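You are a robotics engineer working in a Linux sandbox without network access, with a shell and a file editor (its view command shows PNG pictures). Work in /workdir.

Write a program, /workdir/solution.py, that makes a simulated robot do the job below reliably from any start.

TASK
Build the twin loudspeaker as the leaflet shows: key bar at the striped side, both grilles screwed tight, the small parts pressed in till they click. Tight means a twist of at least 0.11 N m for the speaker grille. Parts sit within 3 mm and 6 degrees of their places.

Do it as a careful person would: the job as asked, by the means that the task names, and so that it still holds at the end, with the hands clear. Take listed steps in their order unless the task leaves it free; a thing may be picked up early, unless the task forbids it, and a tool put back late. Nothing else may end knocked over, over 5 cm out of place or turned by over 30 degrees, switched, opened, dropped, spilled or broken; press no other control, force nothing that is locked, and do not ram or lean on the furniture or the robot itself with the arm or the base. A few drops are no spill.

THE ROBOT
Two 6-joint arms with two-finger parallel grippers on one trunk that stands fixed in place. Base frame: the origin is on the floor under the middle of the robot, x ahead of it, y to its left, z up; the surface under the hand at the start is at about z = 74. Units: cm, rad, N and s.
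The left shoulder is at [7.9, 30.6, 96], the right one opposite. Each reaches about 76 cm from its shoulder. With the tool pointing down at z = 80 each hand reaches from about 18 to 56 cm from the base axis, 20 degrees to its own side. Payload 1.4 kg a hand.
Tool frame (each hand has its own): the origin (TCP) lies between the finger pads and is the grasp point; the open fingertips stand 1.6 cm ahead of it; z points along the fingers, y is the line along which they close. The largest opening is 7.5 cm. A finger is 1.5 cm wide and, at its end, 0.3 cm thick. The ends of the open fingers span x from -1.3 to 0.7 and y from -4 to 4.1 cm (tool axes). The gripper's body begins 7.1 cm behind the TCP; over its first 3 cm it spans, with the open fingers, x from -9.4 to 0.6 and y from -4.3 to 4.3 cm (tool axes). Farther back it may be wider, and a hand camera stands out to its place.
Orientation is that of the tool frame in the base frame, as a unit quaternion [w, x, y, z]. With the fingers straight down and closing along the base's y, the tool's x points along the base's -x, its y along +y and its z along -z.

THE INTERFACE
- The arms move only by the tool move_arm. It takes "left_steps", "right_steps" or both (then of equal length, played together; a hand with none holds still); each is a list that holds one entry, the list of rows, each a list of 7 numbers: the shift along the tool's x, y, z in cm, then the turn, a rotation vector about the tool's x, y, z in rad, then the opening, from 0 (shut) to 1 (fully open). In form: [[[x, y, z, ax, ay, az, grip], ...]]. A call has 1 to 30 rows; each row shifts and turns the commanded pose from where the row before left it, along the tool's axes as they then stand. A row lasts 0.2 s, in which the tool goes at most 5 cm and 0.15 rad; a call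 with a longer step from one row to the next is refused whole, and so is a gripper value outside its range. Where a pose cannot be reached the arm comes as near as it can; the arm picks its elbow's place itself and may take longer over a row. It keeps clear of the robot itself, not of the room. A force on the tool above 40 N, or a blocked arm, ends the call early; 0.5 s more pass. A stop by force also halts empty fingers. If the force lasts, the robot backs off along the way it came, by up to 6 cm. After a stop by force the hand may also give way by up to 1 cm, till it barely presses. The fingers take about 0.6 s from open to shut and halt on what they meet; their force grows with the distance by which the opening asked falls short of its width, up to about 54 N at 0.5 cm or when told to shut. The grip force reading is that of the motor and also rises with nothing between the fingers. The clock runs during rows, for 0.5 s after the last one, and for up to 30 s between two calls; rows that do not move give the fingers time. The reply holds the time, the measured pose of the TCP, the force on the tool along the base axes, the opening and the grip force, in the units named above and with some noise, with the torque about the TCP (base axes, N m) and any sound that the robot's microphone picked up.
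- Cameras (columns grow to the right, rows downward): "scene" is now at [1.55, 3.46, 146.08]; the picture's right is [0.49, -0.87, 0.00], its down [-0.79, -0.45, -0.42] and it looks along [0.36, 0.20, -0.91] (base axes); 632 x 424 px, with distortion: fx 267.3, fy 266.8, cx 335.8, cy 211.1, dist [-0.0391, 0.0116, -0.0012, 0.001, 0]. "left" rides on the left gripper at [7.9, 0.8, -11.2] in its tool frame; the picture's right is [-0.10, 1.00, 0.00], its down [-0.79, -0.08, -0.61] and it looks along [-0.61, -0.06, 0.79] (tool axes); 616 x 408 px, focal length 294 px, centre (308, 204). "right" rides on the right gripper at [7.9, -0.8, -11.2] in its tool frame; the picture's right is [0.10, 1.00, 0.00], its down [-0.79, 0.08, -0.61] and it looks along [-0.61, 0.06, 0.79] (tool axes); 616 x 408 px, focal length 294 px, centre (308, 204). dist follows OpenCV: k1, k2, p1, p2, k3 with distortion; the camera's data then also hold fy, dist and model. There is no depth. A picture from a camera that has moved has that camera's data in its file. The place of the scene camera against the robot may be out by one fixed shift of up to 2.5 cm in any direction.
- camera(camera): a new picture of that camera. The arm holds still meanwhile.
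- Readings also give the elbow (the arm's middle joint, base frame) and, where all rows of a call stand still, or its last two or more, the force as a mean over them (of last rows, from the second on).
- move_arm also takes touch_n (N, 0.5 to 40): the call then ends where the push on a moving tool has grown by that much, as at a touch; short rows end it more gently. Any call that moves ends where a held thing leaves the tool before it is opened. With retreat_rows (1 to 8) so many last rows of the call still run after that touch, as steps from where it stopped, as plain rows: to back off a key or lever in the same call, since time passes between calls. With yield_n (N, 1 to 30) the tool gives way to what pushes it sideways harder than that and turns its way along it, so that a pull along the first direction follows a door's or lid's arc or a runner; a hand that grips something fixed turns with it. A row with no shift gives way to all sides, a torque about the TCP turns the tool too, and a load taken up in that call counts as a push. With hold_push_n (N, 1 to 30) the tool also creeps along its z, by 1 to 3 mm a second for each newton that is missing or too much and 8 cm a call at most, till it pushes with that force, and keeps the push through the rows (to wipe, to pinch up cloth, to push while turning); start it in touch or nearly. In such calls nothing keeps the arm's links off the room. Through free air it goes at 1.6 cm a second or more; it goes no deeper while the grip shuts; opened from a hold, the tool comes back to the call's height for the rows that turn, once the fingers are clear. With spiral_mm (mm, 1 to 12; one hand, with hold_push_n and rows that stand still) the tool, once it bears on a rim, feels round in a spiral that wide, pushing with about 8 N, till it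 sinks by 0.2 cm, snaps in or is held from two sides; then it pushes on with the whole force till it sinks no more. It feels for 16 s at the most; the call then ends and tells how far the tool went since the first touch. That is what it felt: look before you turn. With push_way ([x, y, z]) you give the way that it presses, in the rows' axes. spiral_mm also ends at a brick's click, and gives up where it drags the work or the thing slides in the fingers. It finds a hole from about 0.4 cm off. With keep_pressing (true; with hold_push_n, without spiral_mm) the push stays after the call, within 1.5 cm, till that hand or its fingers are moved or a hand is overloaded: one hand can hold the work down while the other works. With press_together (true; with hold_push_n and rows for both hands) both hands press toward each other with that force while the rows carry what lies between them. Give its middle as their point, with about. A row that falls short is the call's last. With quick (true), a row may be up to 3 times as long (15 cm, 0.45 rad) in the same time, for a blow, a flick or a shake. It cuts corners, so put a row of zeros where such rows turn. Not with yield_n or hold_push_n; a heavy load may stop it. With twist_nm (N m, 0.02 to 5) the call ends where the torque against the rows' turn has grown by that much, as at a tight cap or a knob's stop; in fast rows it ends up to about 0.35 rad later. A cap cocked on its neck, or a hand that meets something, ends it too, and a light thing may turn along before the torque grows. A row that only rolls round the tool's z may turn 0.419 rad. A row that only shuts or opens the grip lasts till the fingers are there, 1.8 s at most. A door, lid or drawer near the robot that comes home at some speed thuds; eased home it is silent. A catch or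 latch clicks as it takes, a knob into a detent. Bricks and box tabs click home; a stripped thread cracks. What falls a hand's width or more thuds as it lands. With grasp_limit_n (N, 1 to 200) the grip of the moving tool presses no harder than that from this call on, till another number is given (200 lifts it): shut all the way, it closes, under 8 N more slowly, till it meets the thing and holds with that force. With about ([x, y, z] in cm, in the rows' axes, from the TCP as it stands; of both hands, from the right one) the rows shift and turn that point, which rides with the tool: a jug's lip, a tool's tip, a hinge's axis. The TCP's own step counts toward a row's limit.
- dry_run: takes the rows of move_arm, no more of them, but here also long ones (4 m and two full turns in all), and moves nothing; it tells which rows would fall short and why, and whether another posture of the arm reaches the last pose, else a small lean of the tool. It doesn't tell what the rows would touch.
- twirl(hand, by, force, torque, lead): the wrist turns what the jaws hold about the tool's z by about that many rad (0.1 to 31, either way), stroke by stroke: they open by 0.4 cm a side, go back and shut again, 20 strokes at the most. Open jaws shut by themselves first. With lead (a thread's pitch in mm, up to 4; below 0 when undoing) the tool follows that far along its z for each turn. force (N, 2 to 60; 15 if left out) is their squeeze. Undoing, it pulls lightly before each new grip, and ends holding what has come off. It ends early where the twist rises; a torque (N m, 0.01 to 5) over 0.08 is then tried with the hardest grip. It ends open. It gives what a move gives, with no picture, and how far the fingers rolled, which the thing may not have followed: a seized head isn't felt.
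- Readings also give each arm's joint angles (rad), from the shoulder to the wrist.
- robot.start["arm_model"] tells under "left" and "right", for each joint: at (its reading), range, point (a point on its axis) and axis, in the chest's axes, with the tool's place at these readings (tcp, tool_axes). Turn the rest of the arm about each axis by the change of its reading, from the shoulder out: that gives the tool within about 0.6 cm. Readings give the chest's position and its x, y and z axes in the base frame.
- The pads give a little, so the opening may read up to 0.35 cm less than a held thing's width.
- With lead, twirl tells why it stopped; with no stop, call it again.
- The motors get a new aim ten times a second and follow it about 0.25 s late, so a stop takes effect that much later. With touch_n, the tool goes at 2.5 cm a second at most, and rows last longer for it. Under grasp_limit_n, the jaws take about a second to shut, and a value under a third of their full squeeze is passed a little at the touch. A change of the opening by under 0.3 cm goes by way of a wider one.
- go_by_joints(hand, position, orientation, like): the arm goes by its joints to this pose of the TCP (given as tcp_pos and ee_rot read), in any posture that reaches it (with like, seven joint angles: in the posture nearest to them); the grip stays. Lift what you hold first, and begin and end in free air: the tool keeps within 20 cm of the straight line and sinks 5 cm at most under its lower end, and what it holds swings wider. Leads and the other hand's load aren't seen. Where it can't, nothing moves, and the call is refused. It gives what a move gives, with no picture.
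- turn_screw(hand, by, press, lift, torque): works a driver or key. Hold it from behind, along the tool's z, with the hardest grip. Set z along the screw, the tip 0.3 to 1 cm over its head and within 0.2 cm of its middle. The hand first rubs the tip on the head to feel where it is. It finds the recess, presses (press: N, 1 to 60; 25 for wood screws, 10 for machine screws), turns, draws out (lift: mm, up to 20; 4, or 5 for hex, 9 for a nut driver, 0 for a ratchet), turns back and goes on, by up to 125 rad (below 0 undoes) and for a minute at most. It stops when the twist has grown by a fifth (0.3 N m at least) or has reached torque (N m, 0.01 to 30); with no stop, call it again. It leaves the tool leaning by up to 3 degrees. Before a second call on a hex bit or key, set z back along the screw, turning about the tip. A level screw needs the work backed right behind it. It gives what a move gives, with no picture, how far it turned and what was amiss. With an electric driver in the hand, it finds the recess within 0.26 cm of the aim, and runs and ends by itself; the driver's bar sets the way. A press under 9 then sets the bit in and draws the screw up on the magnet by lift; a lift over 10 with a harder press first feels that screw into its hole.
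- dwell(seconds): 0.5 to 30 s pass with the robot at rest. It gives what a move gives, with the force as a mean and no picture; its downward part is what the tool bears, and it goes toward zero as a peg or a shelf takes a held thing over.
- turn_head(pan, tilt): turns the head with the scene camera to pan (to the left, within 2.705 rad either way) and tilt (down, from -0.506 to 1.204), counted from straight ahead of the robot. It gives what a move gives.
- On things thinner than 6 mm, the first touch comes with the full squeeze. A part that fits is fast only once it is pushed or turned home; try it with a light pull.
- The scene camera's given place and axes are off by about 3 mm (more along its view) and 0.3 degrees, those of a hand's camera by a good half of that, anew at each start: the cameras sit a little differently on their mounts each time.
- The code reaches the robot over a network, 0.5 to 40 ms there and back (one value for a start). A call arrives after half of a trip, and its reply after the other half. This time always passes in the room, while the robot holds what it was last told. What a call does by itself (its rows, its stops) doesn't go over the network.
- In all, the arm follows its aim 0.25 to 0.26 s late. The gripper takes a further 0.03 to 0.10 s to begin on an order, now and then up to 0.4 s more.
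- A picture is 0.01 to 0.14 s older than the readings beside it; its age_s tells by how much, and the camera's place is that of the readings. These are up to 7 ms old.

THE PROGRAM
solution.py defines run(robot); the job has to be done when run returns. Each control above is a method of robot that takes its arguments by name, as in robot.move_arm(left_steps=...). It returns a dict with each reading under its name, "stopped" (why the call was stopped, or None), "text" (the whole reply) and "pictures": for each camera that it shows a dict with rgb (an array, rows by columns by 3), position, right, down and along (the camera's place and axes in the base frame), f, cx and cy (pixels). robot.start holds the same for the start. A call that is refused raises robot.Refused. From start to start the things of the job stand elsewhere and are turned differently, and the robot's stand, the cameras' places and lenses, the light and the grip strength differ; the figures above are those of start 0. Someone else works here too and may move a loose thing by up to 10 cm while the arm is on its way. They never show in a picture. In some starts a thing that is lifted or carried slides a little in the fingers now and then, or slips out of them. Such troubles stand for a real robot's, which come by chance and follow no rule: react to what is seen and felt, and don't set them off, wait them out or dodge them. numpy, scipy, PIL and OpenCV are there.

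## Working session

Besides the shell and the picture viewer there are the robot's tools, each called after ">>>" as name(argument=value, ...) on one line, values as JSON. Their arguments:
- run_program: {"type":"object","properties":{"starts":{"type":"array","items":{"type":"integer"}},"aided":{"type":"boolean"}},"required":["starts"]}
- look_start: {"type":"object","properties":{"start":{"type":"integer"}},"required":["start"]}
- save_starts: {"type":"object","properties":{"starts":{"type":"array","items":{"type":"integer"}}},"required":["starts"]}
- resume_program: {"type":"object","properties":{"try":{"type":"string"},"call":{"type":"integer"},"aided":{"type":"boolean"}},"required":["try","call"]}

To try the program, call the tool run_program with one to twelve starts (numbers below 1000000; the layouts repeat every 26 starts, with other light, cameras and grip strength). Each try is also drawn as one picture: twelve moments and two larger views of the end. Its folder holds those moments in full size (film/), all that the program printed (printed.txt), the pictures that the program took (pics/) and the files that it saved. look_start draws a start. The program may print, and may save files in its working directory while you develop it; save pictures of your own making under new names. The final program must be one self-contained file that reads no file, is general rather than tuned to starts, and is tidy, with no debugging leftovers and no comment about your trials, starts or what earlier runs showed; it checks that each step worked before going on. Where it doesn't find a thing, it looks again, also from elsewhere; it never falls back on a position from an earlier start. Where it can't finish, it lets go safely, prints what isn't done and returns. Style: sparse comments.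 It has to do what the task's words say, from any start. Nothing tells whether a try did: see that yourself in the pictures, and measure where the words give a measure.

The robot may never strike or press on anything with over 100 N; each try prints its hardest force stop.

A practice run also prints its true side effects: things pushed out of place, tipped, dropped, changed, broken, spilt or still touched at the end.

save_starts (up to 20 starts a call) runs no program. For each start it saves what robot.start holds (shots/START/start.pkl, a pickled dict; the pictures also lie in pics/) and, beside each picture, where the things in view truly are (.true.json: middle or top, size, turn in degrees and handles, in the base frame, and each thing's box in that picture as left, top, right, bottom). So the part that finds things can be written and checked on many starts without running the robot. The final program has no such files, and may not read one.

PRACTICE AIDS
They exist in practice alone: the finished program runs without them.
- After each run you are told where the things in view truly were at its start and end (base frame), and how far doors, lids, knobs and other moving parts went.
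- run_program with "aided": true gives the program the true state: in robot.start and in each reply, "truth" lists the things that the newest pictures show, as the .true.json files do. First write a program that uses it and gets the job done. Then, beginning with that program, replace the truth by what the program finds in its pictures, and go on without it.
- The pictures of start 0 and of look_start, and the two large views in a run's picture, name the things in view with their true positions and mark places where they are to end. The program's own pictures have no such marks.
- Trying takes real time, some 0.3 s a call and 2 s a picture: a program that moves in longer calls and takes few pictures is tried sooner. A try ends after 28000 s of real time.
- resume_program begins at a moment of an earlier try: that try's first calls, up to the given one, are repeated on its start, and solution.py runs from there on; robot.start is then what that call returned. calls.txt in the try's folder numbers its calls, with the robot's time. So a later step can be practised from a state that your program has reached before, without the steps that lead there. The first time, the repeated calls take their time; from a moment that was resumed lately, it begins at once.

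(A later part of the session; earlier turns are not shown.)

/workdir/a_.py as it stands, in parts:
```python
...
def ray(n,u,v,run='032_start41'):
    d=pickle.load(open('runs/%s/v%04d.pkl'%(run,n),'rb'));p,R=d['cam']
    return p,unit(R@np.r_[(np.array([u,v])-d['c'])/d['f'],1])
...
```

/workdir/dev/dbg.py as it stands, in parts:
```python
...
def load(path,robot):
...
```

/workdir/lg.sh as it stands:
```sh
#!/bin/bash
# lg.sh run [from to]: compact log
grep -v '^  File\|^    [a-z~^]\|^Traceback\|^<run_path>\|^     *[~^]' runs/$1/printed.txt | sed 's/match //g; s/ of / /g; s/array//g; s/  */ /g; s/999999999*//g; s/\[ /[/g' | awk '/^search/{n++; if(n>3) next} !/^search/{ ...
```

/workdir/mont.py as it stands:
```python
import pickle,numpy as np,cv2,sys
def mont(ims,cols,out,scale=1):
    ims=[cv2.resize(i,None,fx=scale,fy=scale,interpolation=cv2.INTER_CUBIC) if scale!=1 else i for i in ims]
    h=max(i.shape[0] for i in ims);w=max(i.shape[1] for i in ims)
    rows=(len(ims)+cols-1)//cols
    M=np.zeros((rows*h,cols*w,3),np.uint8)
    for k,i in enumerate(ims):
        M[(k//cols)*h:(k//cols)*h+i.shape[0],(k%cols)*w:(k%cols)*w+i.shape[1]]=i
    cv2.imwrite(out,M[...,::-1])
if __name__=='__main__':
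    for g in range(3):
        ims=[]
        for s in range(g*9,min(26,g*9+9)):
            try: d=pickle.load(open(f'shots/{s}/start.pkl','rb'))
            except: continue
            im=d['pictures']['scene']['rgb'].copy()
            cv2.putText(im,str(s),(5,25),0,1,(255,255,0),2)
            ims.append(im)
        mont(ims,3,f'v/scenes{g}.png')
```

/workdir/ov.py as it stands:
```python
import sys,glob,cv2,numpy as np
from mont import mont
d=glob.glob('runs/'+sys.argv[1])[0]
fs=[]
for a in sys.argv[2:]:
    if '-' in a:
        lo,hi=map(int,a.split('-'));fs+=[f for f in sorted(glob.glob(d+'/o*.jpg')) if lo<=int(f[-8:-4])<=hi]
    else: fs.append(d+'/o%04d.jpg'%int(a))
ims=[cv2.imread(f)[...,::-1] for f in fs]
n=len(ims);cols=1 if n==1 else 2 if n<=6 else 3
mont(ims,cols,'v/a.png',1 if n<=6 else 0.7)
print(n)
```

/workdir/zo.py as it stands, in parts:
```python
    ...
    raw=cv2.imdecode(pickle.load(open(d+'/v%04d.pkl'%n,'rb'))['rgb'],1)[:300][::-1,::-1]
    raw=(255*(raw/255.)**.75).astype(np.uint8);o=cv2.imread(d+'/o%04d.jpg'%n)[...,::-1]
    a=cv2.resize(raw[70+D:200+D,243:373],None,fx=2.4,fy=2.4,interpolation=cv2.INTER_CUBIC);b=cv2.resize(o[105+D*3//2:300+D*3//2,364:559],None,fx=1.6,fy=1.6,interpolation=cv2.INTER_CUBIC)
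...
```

```bash
cd /workdir; cat > an.sh <<'E'
#!/bin/bash
# anomalies of runs
for r in "$@"; do echo "=== $r"; W=${W:-150} ./lg.sh $r | grep -v 'heard: snap' | grep 'Trying\|Looking\|blocked\|SLID\|#\|searches\|failed\|Trouble\|Error\|bearings\|^{\|state end\|locate' | cut -c1-${W:-150}; done
E
chmod +x an.sh; ./an.sh 033_start42 033_start54 033_start58 033_start67
```

```text
=== 033_start42
bearings True 0 37
   (+9 searches)
{}
 hosts [0.77 495] [3] SLID 0.15 70 held 0.92 65 6 [0.34 0.01 2.28] [-2.22 0.36 -28.47] 158
 blocked [2.43 -2.41 9.16] [-0.37 0.05 -0.07] 170
 blocked [0.22 0.02 4.49] [0.17 -0.28 0.25] 353
 blocked [2.09 3.8 12.9 ] [0.47 -0.2 1.64] 444
Looking for the rivet again.
   (+31 searches)
   (+18 searches)
== state failed after call 710 real 1084 s, cpu 168
=== 033_start54
bearings True 0 38
{}
 hosts [0.75 141, 0.77 290] [1, 1] SLID 0.21 76 held 0.74 56 4 [1.04 0.01 2.73] [-0.03 -0.85 32.33] 383
 blocked [-0.27 -0.6 9.17] [0.02 -0.96 2.07] 424
Trying again: the white has shifted in the fingers.
== state end after call 1038 real 1658 s, cpu 164
=== 033_start58
bearings True 0 37
{}
 blocked [0.33 -0.09 1.57] [0.42 0.14 -0.22] 288
 hosts [0.82 181, 0.78 237] [0, 0] SLID 0.48 51 held 0.69 47 1 [0.57 0.02 2.54] [0.28 -0.56 80.23] 407
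 blocked [1.13 2.55 13.13] [1.11 0.02 -0.3 ] 462
 blocked [2.2 0.01 13.06] [-0.02 0.37 0.07] 543
Looking for the driver again.
 grip miss [3.99 -0.27 2.16]Looking for the yellow again.
== state end after call 1319 real 2036 s, cpu 186
=== 033_start67
bearings True 0 40
{}
 SLID 0.23 60 held 0.78 51 4 [1.44 -0.01 2.01] [6.32 12.64 119.14] 164
Looking for the pad again.
 blocked [1.66 -1.18 7.41] [-0.48 -0.08 -0.08] 267
 blocked [2.39 -1.84 7.6 ] [-0.83 -0.25 -0.16] 273
 blocked [2.54 -1.59 5.89] [0.18 -0.03 0.05] 364
 hosts [0.50 29] [0]Looking for the case again.
 blocked [0.05 -0.12 4.61] [1.2 -0.11 0.13] 417
 blocked [1.91 -1.75 5.74] [0.36 0.05 -0.04] 425
 blocked [2.72 -2.54 6.48] [0.7 0.19 -0.05] 438
 blocked [0.01 -0.13 5.65] [0.95 0.15 0.26] 461
 blocked [2.73 -3.01 5.68] [-0.1 -0.14 0.07] 476
 blocked [-0.47 0.81 5.23] [0.83 -0.11 0.34] 487
Trying again: the baffle doesn't go in.
 blocked [3.37 -1.51 6.08] [0.28 0.12 0.06] 522
 blocked [3.82 -2.26 6.43] [0.66 0.23 0.2 ] 531
 blocked [4.6 -2.71 7.02] [1.02 0.21 0.05] 560
 blocked [-0.35 0.63 3.4 ] [0.94 0.08 -0.15] 570
 blocked [1.89 -1.48 5.92] [-0.21 -0.14 0.08] 576
 blocked [-1.04 2.38 5.14] [0.41 0.13 0.27] 581
Trying again: the baffle doesn't go in.
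 blocked [2.43 -1.58 6.14] [0.03 -0.05 -0.07] 616
 blocked [1.65 -1.57 6.17] [0.01 -0.04 0.06] 623
 blocked [3.02 -3.42 5.85] [-0.22 -0.17 0.17] 627
 blocked [2.11 -1.4 6.64] [0.61 0.16 0.14] 632
 blocked [2.64 -2.83 6.61] [0.61 0.08 -0.38] 637
 blocked [-0.66 0.55 2.62] [1.6 -0.13 -0.04] 658
Trying again: the baffle doesn't go in.
 blocked [3.85 0.28 4.75] [0.49 -0.89 -0.07] 696
 blocked [0.6 -0.36 5.16] [0.38 -0.29 -0.18] 705
 blocked [1.85 -1.75 6.37] [0.09 -0.48 -0.39] 709
 blocked [5.12 1.36 4.55] [0.83 -1.18 0.24] 715
 blocked [2.46 -2.4 6.76] [0.42 0.07 0.08] 721
 blocked [-0.17 0.27 4.59] [1.37 -0.37 0.12] 742
Trying again: the baffle doesn't go in.
 blocked [-0.34 -0.29 4.68] [0.65 -0.07 0.02] 778
 blocked [3.89 0.74 4.4 ] [0.47 -0.53 0.26] 785
 blocked [0.38 -0.71 5.44] [0.44 -0.09 -0.09] 793
 hosts [0.67 295, 0.82 470] [2, 1] locate 0.69 35 [-6.17 1.15 -2.13] [-4.85 -8.22 48.67] 1021
 hosts [0.81 320, 0.72 346] [1, 0] locate 0.63 50 [-6.24 1.47 -1.94] [3.82 -5.37 48.34] 1025
 hosts [0.79 187, 0.77 415] [1, 4] locate 0.54 74 [-6.28 1.5 -1.9 ] [4.1 -5.16 48.37] 1027
Trying again: the driver sits askew.
Looking for the driver again.
 hosts [0.84 262, 0.78 414] [1, 1] locate 0.69 75 [-6.02 1.41 -1.86] [1.61 -7.92 48.6 ] 1040
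 hosts [0.78 203, 0.76 352] [1, 1] locate 0.60 97 [-6.08 1.47 -1.63] [1.35 -7.9 48.63] 1042
 hosts [0.85 303, 0.89 386] [5, 1] locate 0.48 79 [-6.08 1.47 -1.63] [1.34 -7.91 48.63] 1044
 hosts [0.89 182, 0.75 418] [2, 1] locate 0.45 84 [-6.08 1.47 -1.63] [1.37 -7.91 48.63] 1046
 hosts [0.86 258, 0.78 288] [1, 2] locate 0.42 72 [-6.08 1.47 -1.63] [1.36 -7.91 48.63] 1048
   (+37 searches)
 hosts [0.67 306, 0.89 426] [2, 1] locate 0.53 90 [-6.34 1.32 -0.28] [5.28 -13. 64.3 ] 1196
 hosts [0.82 291, 0.74 428] [2, 1] locate 0.39 96 [-6.34 1.32 -0.28] [5.29 -13.04 64.3 ] 1200
 hosts [0.75 238, 0.78 391] [1, 1] locate 0.36 114 [-6.34 1.32 -0.28] [5.29 -13.03 64.3 ] 1202
 hosts [0.87 262, 0.76 368] [0, 1] locate 0.29 106 [-6.34 1.32 -0.28] [5.28 -13.02 64.3 ] 1204
 hosts [0.88 215, 0.54 402] [6, 1] locate 0.31 92 [-6.34 1.32 -0.28] [5.28 -13. 64.3 ] 1206
Looking for the driver again.
 hosts [0.83 318, 0.74 430] [1, 0] locate 0.51 94 [-6.25 1.28 -1.33] [-2.7 -3.75 64.57] 1209
 hosts [0.85 298, 0.89 388] [2, 1] locate 0.44 94 [-6.25 1.28 -1.33] [-2.71 -3.75 64.57] 1211
 hosts [0.59 233, 0.78 339] [1, 1] locate 0.48 96 [-6.25 1.28 -1.33] [-2.71 -3.75 64.57] 1213
 hosts [0.87 252, 0.55 360] [4, 1] locate 0.61 50 [-6.2 1.1 -1.85] [-1.13 -2.77 64.56] 1215
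 hosts [0.86 249, 0.72 307] [1, 0] locate 0.46 89 [-6.2 1.1 -1.85] [-1.13 -2.77 64.56] 1217
   (+55 searches)
== state failed after call 1413 real 2700 s, cpu 658
```

View /workdir/runs/033_start54/film.png

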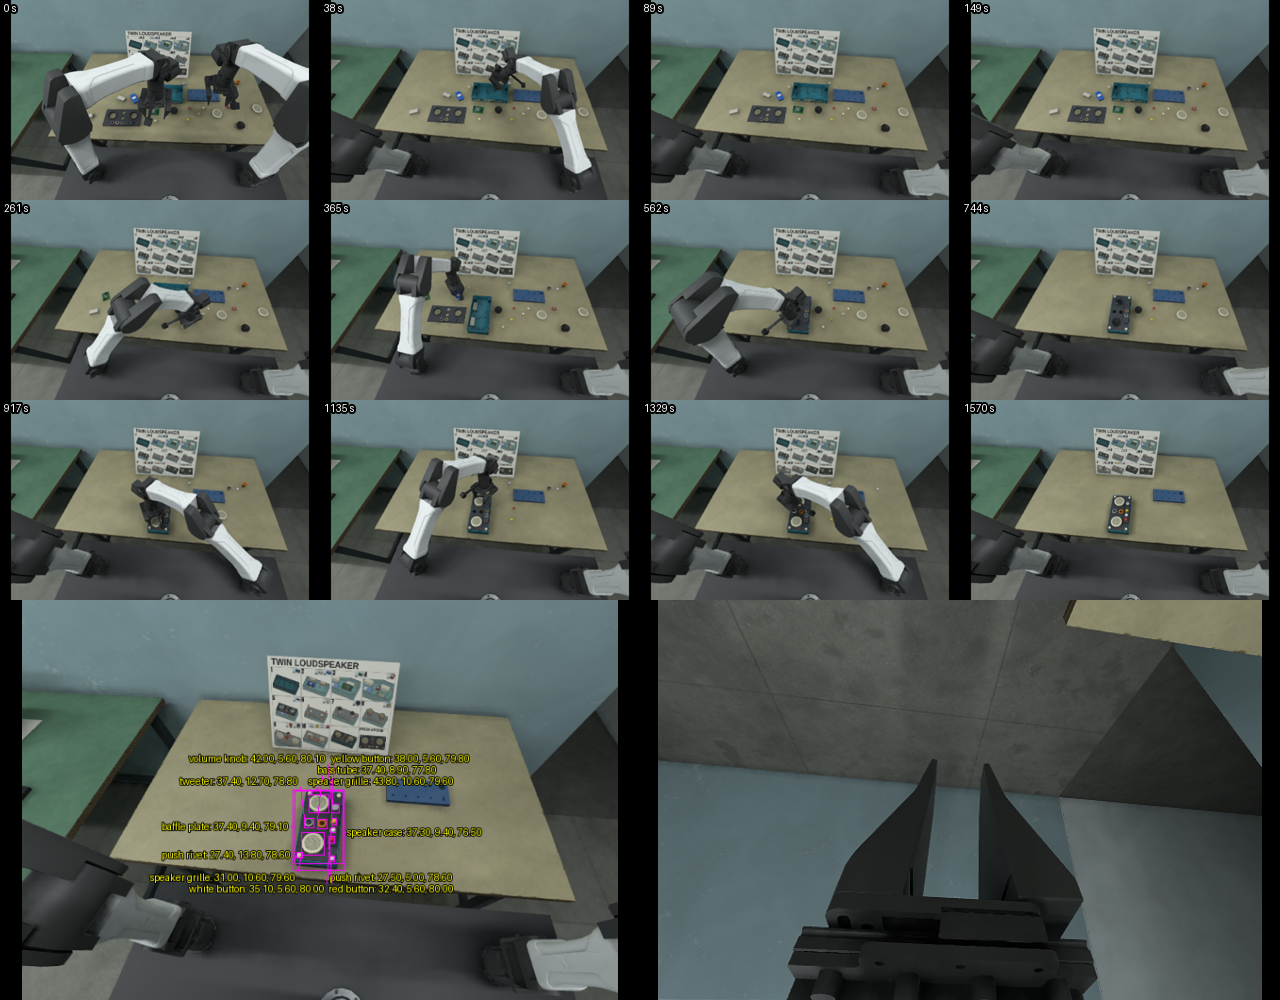

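```bash
cd /workdir && W=170 ./lg.sh 033_start67 | awk '/fit baffle/{n++} n>=1' | head -60
```

```text
fit baffle at 35.7, 25.8 left pitch -11 cost 3.8 short 0.0
 grip miss [0.91 0.27 0.18] width 2.37 2.4 50.6 342
 hosts [0.78 49] [2] held 0.69 564 1 [2.78 -3.79 2.84] [-0.36 0.34 10.09] 347
 hosts [0.87 122] [1] held 0.66 565 0 [2.78 -3.79 2.84] [-0.08 0.05 9.86] 349
 hosts [0.87 87] [1] held 0.70 565 0 [2.78 -3.79 2.84] [-0.22 -0.1 9.94] 351
 hosts [0.74 51] [2] held 0.69 564 0 [2.79 -3.79 2.84] [-0.16 0.15 9.79] 356
 hosts [0.41 20] [0] held 0.69 565 0 [2.78 -3.79 2.84] [-0.31 0.05 9.79] 359
 aligned [-0.11 0.25 7.95] [-0.16 0.21 0.06] 362
 lowered [1.37 -1.06 5.51] [-0.34 -0.04 0.08] to -1.5 363
 hosts [0.79 82] [1] held 0.62 563 5 [2.81 -3.8 2.8 ] [0.17 -0.05 9.77] 364
 blocked [2.54 -1.59 5.89] [0.18 -0.03 0.05] 364
 hosts [0.73 49] [0] held 0.68 565 4 [2.8 -3.79 2.82] [0.27 0.07 9.79] 366
 hosts [0.75 51] [1] held 0.68 565 2 [2.8 -3.79 2.82] [0.27 0.44 9.78] 370
 aligned [-0.12 0.12 7.97] [0.23 0.46 0. ] 374
 lowered [1.52 -0.76 6.1 ] [0.16 0.09 0.04] to -1.5 375
 hosts [0.50 29] [0]Looking for the case again.
 376
 held 0.77 565 0 [2.79 -3.79 2.84] [-0.37 -0.16 164.79] 381
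 set down [-0.29 0.09 0.63] [0.13 0.18 0.13]
fit baffle at 44.1, 26.0 left pitch -11 cost 3.7 short 0.0
 grip miss [-1.26 -0.41 -0.87] width 2.37 2.4 50.2 401
 hosts [0.76 71] [4] held 0.67 563 2 [3.02 -3.8 2.84] [0.25 0.37 10.11] 406
 hosts [0.85 128] [1] held 0.66 563 0 [3.03 -3.8 2.84] [0.14 0.16 9.78] 408
 hosts [0.87 87] [0] held 0.71 563 0 [3.03 -3.8 2.84] [0.06 0.07 9.79] 410
 hosts [0.43 20] [1] held 0.68 563 0 [3.03 -3.8 2.84] [-0.02 0.17 9.69] 413
 hosts [0.73 52] [1] held 0.64 563 0 [3.03 -3.8 2.84] [0.33 0.33 9.77] 415
 aligned [0.34 -0.35 7.85] [0.29 0.37 -0.06] 415
 lowered [-0.2 2.18 4.61] [1.18 0.27 0.13] to -1.5 416
 hosts [0.72 49] [4] held 0.63 563 1 [3.03 -3.81 2.83] [1.19 -0.22 10. ] 417
 blocked [0.05 -0.12 4.61] [1.2 -0.11 0.13] 417
 hosts [0.70 51] [3] held 0.69 563 1 [3.03 -3.81 2.82] [0.14 0.17 10.05] 421
 hosts [0.71 51] [3] held 0.67 563 0 [3.04 -3.81 2.82] [0.32 0.17 9.86] 423
 aligned [0.91 -0.75 8.57] [0.29 0.2 0. ] 423
 lowered [1.14 -1.17 5.83] [0.2 0.18 -0.04] to -1.5 424
 hosts [0.80 79] [2] held 0.61 562 1 [3.05 -3.81 2.79] [0.38 0.01 9.82] 425
 blocked [1.91 -1.75 5.74] [0.36 0.05 -0.04] 425
 hosts [0.38 20] [0] held 0.64 562 1 [3.05 -3.8 2.8 ] [0.16 0.16 9.76] 428
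 hosts [0.48 20] [0] held 0.65 563 0 [3.05 -3.8 2.8 ] [0.1 0.11 9.85] 433
 aligned [0.25 -0.8 8.42] [0.13 0.27 -0.05] 436
 lowered [1.69 -1.51 5.95] [0.24 0.17 0.01] to -1.5 437
 hosts [0.80 81] [0] held 0.64 559 6 [3.07 -3.81 2.75] [0.72 0.12 9.81] 438
 blocked [2.72 -2.54 6.48] [0.7 0.19 -0.05] 438
 hosts [0.72 51] [0] held 0.61 562 9 [3.06 -3.81 2.77] [0.85 0.55 9.91] 448
 hosts [0.73 51] [0] held 0.67 563 4 [3.06 -3.81 2.79] [0.57 0.48 9.98] 451
 aligned [-0.5 1.51 8.2 ] [0.76 0.58 0.21] 459
 lowered [-0.93 2.03 5.62] [1.1 0.53 0.28] to -1.5 460
 hosts [0.74 51] [1] held 0.64 566 1 [3.05 -3.81 2.8 ] [0.98 0.06 10.15] 461
 blocked [0.01 -0.13 5.65] [0.95 0.15 0.26] 461
 hosts [0.40 20] [1] held 0.67 562 0 [3.05 -3.81 2.79] [-0.02 -0.34 9.98] 465
 hosts [0.44 20] [1] held 0.67 568 0 [3.05 -3.81 2.79] [0.04 -0.35 9.94] 470
 aligned [1.32 -1.87 7.8 ] [-0.01 -0.14 0.09] 474
 lowered [1.8 -2.6 5.99] [-0.05 -0.15 0.08] to -1.5 475
 hosts [0.81 83] [1] held 0.58 567 0 [3.06 -3.8 2.8 ] [-0.09 -0.13 9.97] 476
 blocked [2.73 -3.01 5.68] [-0.1 -0.14 0.07] 476
 hosts [0.73 51] [2] held 0.64 567 0 [3.05 -3.8 2.8 ] [0.48 0.24 9.94] 479
 hosts [0.77 72] [1] held 0.64 567 0 [3.05 -3.8 2.8 ] [0.52 0.27 9.94] 483
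 aligned [-1.12 1.59 8.38] [0.36 0.38 0.1 ] 485
 lowered [-0.78 3.08 5.01] [0.79 0.18 0.42] to -1.5 486
 hosts [0.77 71] [6] held 0.64 562 1 [3.06 -3.8 2.79] [0.84 -0.19 10.27] 487
 blocked [-0.47 0.81 5.23] [0.83 -0.11 0.34] 487
```

```bash
cd /workdir && python ov.py 033_start67 345-372
```

```text
8
```

View /workdir/v/a.png

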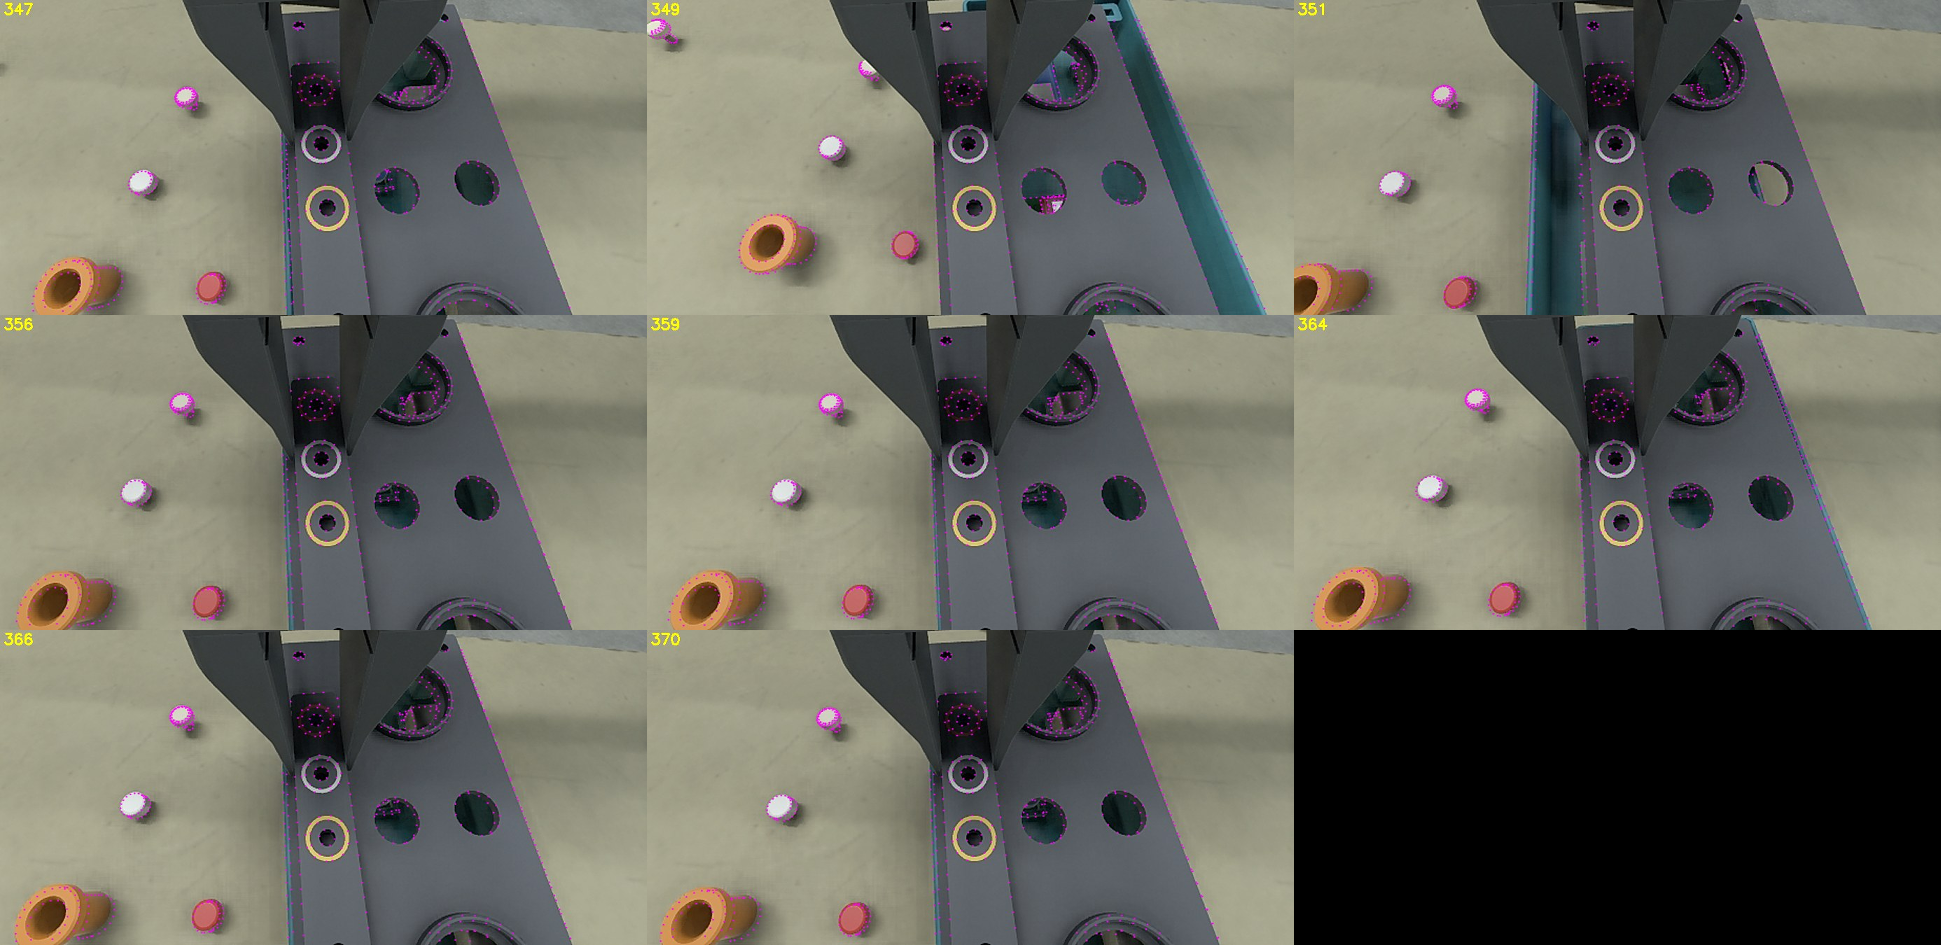

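```bash
cd /workdir && cat > zz.py <<'E'
# zz.py run x0 y0 x1 y1 (flipped picture px) n n n : raw and overlay crops
import sys,glob,cv2,numpy as np,pickle
from mont import mont
d=glob.glob('runs/'+sys.argv[1])[0];x0,y0,x1,y1=map(int,sys.argv[2:6]);ims=[];k=min(380/(x1-x0),420/(y1-y0))
for a in sys.argv[6:]:
    n=min((int(f[-8:-4]) for f in glob.glob(d+'/o*.jpg')),key=lambda n:abs(n-int(a)))
    raw=cv2.imdecode(pickle.load(open(d+'/v%04d.pkl'%n,'rb'))['rgb'],1)[:300][::-1,::-1]
    raw=(255*(raw/255.)**.75).astype(np.uint8);o=cv2.imread(d+'/o%04d.jpg'%n)[...,::-1]
    a=cv2.resize(raw[y0:y1,x0:x1],None,fx=k,fy=k,interpolation=cv2.INTER_CUBIC);b=cv2.resize(o[y0*3//2:y1*3//2,x0*3//2:x1*3//2],a.shape[1::-1],interpolation=cv2.INTER_CUBIC)
    im=np.vstack([a,b]);cv2.putText(im,str(n),(5,20),0,.7,(255,255,0),2);ims.append(im)
mont(ims,min(len(ims),6),'v/a.png')
E
python zz.py 033_start67 250 200 310 280 347 351 356 359 415 417; W=170 ./lg.sh 033_start67 | awk '/blocked .0.38 -0.71/{n++} n>=1' | head -12
```

```text
 blocked [0.38 -0.71 5.44] [0.44 -0.09 -0.09] 793
 hosts [0.77 73] [1] held 0.64 564 1 [2.8 -3.79 2.83] [0.7 0.09 9.95] 795
 aligned [-1.23 1.22 8.82] [0.66 0.15 -0.14] 795
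 lowered [-0.89 0.86 0.96] [0.85 0.26 -0.08] to -1.5 796
 bore 3 [-1.7 0.68 0.74] [-0.3 -1.1 2.4] 797
 hosts [0.81 173] [5] seated? [0.87 447, 0.87 447] [0, 2] [([0.3, 0.8, 0.3, -0. , 0. , -0.1]), ([0.3, 0.8, 0.3, -0.1, 0. , -0.1])] 802
== state baffle after call 802 real 1383 s, cpu 279
fit rivet at 29.8, -6.1 left pitch 10 cost 0.3 short 0.3
 grip miss [-0.92 0.11 0.16] width 1.27 1.4 22.5 816
 hosts [0.90 258, 0.75 309] [0, 2] held 0.77 48 1 [0.34 0. 2.82] [-0.61 -0.86 11.22] 820
 hosts [0.89 242, 0.74 275] [0, 1] held 0.78 48 0 [0.34 0. 2.82] [0.35 0.05 11.73] 824
 hosts [0.88 242, 0.74 274] [0, 0] held 0.77 48 0 [0.35 0. 2.82] [0.44 0.07 11.88] 827
```

View /workdir/v/a.png

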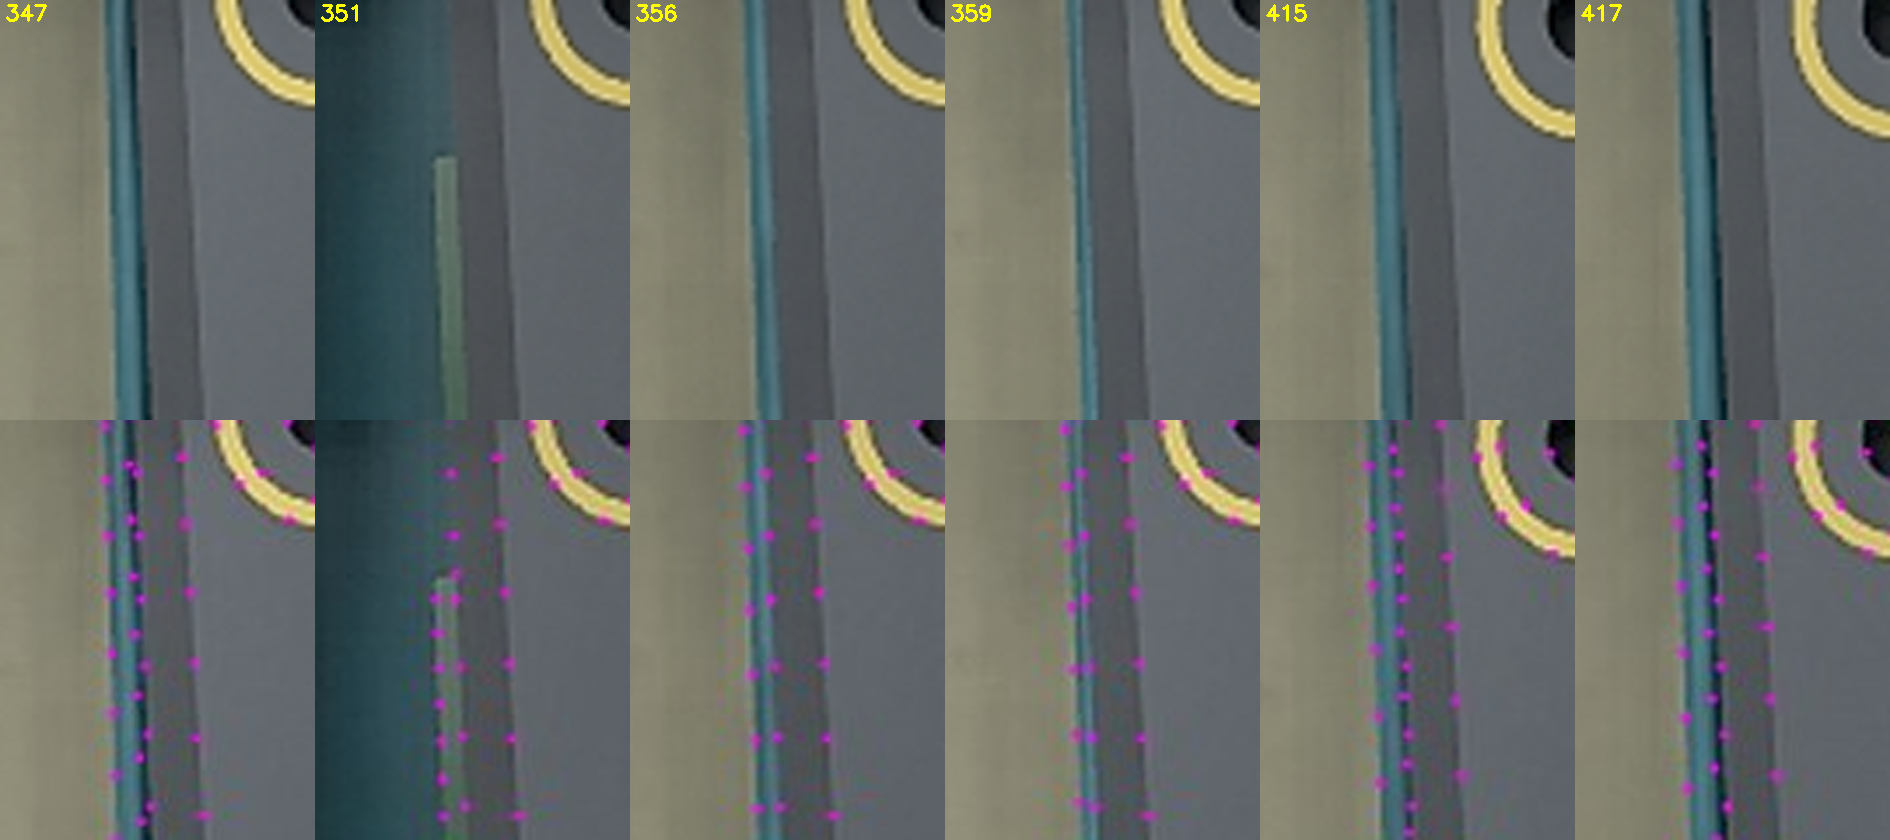

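```bash
cd /workdir && for r in 033_start67 033_start54 033_start58; do echo == $r; W=190 ./lg.sh $r | awk '/fit driver|shift driver/{n=1} /fit grille|shift grille/{n=0} n>=1' | grep -v '^search\|locate' | head -34; done
```

```text
== 033_start67
fit driver at 38.6, -30.3 right pitch 10 cost 0.4 short 0.3
 grip miss [-0.95 -0.04 -0.63] width 4.25 4.4 22.4 1003
 hosts [0.72 265, 0.83 479] [1, 1] held 0.73 83 0 [0.6 -0.01 4.07] [0.02 0.14 58.7 ] 1007
 hosts [0.66 289, 0.87 419] [2, 1] held 0.76 76 0 [0.61 -0.01 4.07] [0.18 0.13 58.58] 1012
 aligned [0.33 -0.23 6.12] [-0.05 0.17 -0.14] 1012
 lowered [0.81 0.54 4.6 ] [0.06 0.11 -0.14] to 1.6318763741869393 1013
 bore 3 [0.73 0.39 4.54] [0.2 -0.5 3.2] 1014
 hosts [0.71 301, 0.87 444] [1, 1] seated? [0.71 22, 0.53 96] [2, 2] [([0.6, 0.3, -5. , -3.1, -3.5, 0.1]), ([-2.1, -2.5, 4.7, -0. , 0.1, 0. ])] 1019
Trying again: the driver sits askew.
 1027
fit driver at 29.4, 8.1 left pitch -0 cost 0.6 short 0.0
 hosts [0.86 322, 0.73 405] [1, 0] grip miss [-0.84 0.04 0.3 ] width 0.05 4.4 0.0 1036
Looking for the driver again.
 1037
   (+37 searches)
fit driver at 35.8, -38.7 right pitch 10 cost 0.6 short 0.3
 grip miss [-0.26 -0.09 0.16] width 4.23 4.4 22.8 1172
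 hosts [0.73 267, 0.84 466] [2, 1] held 0.64 82 1 [0.39 -0.03 4.04] [-0.25 0.09 74.4 ] 1176
 hosts [0.73 263, 0.84 464] [3, 1] held 0.67 81 2 [0.39 -0.03 4.04] [0.01 -0.62 72.45] 1186
 aligned [0.27 -0.47 28.81] [0.22 -0.49 -2.16] 1186
 lowered [0.5 0.1 27.05] [-0.49 -0.06 -2.16] to 1.6343530633817984 1187
 bore 3 [0.96 0.58 28.65] [1. 2.2 6.1] 1189
 hosts [0.73 291, 0.86 480] [2, 1] seated? [0.46 93, 0.39 95] [7, 3] [([0.1, 0.8, 10. , 6.9, -4.7, -0. ]), ([-2.4, -3. , 7.8, 0.1, -0.1, -0. ])] 1194
Looking for the driver again.
 1206
   (+55 searches)
 W.attempt(W.fit,seat);save(W,seat.name)
== state failed after call 1413 real 2700 s, cpu 658
== 033_start54
fit driver at 32.5, -38.2 right pitch 10 cost 0.4 short 0.3
 grip miss [0.23 -0.89 0.54] width 4.29 4.4 21.7 453
 hosts [0.76 291, 0.82 511] [2, 3] held 0.86 80 2 [0.38 0.01 3.94] [-0.04 0.58 77.28] 457
 hosts [0.72 288, 0.82 469] [1, 2] held 0.80 71 0 [0.37 0.01 3.93] [0.05 0.05 77.77] 461
 aligned [-0.3 0.06 6.7 ] [-0.03 0.08 0.57] 461
 lowered [-0.44 -0.09 6.02] [-0.12 0.07 0.59] to 1.6290191599998751 462
 bore 3 [-0.68 -0.14 5.82] [1.1 1.8 5.3] 463
 hosts [0.75 312, 0.82 481] [2, 1] seated? [0.64 67, 0.66 77] [0, 2] [([-0.1, 0. , 1.2, 0.2, -0.4, -0. ]), ([-1. , -1.3, 3. , -0.4, 0.2, -0. ])] 468
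== state driver after call 468 real 743 s, cpu 122
fit driver at 40.1, -0.3 left pitch 10 cost 0.6 short 0.3
 grip miss [-0.39 1.35 0.38] width 4.26 4.4 21.2 478
 hosts [0.50 179, 0.80 390] [4, 5] held 0.70 81 0 [0.49 -0.01 3.88] [0.03 0.08 14.54] 482
 hosts [0.48 114, 0.82 334] [0, 1] held 0.75 73 0 [0.49 -0. 3.89] [-0.06 -0.17 15.1 ] 485
 aligned [0.51 0.02 7.1 ] [-0.06 -0.17 0.33] 485
 lowered [0.73 -0.37 6.14] [-0.19 -0.22 0.25] to 1.6299626903532873 486
 bore 3 [0.68 -0.39 6.05] [4.1 -1.7 5.2] 487
 hosts [0.61 183, 0.80 354] [3, 3] seated? [0.57 97, 0.63 76] [3, 1] [([-4.8, 3.4, 6.7, 2. , 2.6, 0. ]), ([-1.5, 1.2, 3.2, 0.3, 0.3, 0. ])] 492
== state driver after call 492 real 776 s, cpu 124
== 033_start58
shift driver at 38.3, -20.7 right pitch 10 [36. 0. 74.] tilt 0
 grip miss [-0.08 -0.61 0.27] width 4.29 4.4 23.6 570
 held 0.90 80 1 [0.45 0.02 3.99] [0.07 0.19 28.93] 574
 set down [-0.16 -0.41 -0.15] [-0.01 0.07 -0.14]
fit driver at 36.0, -0.0 left pitch 10 cost 0.6 short 0.3
 grip miss [0.62 1.27 -1.13] width 4.25 4.4 22.9 592
 hosts [0.79 158, 0.84 274] [2, 2] held 0.69 89 3 [0.45 -0.06 4.44] [-0.03 1.21 52.29] 596
 hosts [0.74 187, 0.85 257] [4, 4] held 0.72 64 3 [0.46 -0.06 4.44] [0.15 0.51 53.69] 600
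 aligned [-0.76 -0.77 5.18] [0. 0.48 1.3 ] 600
 lowered [-0.03 0.26 1.54] [0.32 0.43 1.36] to 1.632925524614083 601
 bore 3 [-0.35 0.25 0.99] [-0.4 -0.1 3.7] 602
 hosts [0.76 187, 0.84 262] [0, 1] seated? [0.55 98, 0.63 77] [3, 1] [([5.1, -0.9, 5.6, -0.6, -3. , -0. ]), ([1.2, -0.3, 2.1, -0.1, -0.3, 0. ])] 607
== state driver after call 607 real 888 s, cpu 127
fit driver at 60.5, -42.1 right pitch 18 cost 2.1 short 0.4
 grip miss [0.33 1.38 -0.08] width 0.0 4.4 0.1 626
Looking for the driver again.
 627
fit driver at 60.4, -42.1 right pitch 18 cost 3.4 short 0.4
 grip miss [0.39 -0.44 0.75] width 4.27 4.4 23.3 639
 hosts [0.85 291, 0.77 341] [1, 0] held 0.74 99 1 [0.93 0. 3.88] [0.24 0.32 74.71] 645
 hosts [0.83 267, 0.79 309] [3, 1] held 0.60 79 0 [0.93 0. 3.89] [-0.38 -0.08 75.68] 648
 aligned [0.67 -0.18 6.94] [-0.14 -0.29 0.68] 648
 lowered [0.84 0.33 5.42] [0.01 -0.35 0.69] to 2.1495357814515113 649
 bore 3 [0.96 0.36 5.64] [2.9 5.1 4.9] 650
 hosts [0.82 314, 0.76 339] [7, 1] seated? [0.57 98, 0.57 90] [3, 2] [([1.2, 6.4, 6.1, 1.6, -0.7, 0. ]), ([0.7, 3.7, 4.1, 0.2, -0.2, 0. ])] 655
== state driver after call 655 real 954 s, cpu 130
```

```bash
cd /workdir && python ov.py 033_start67 1000-1050
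```

```text
15
```

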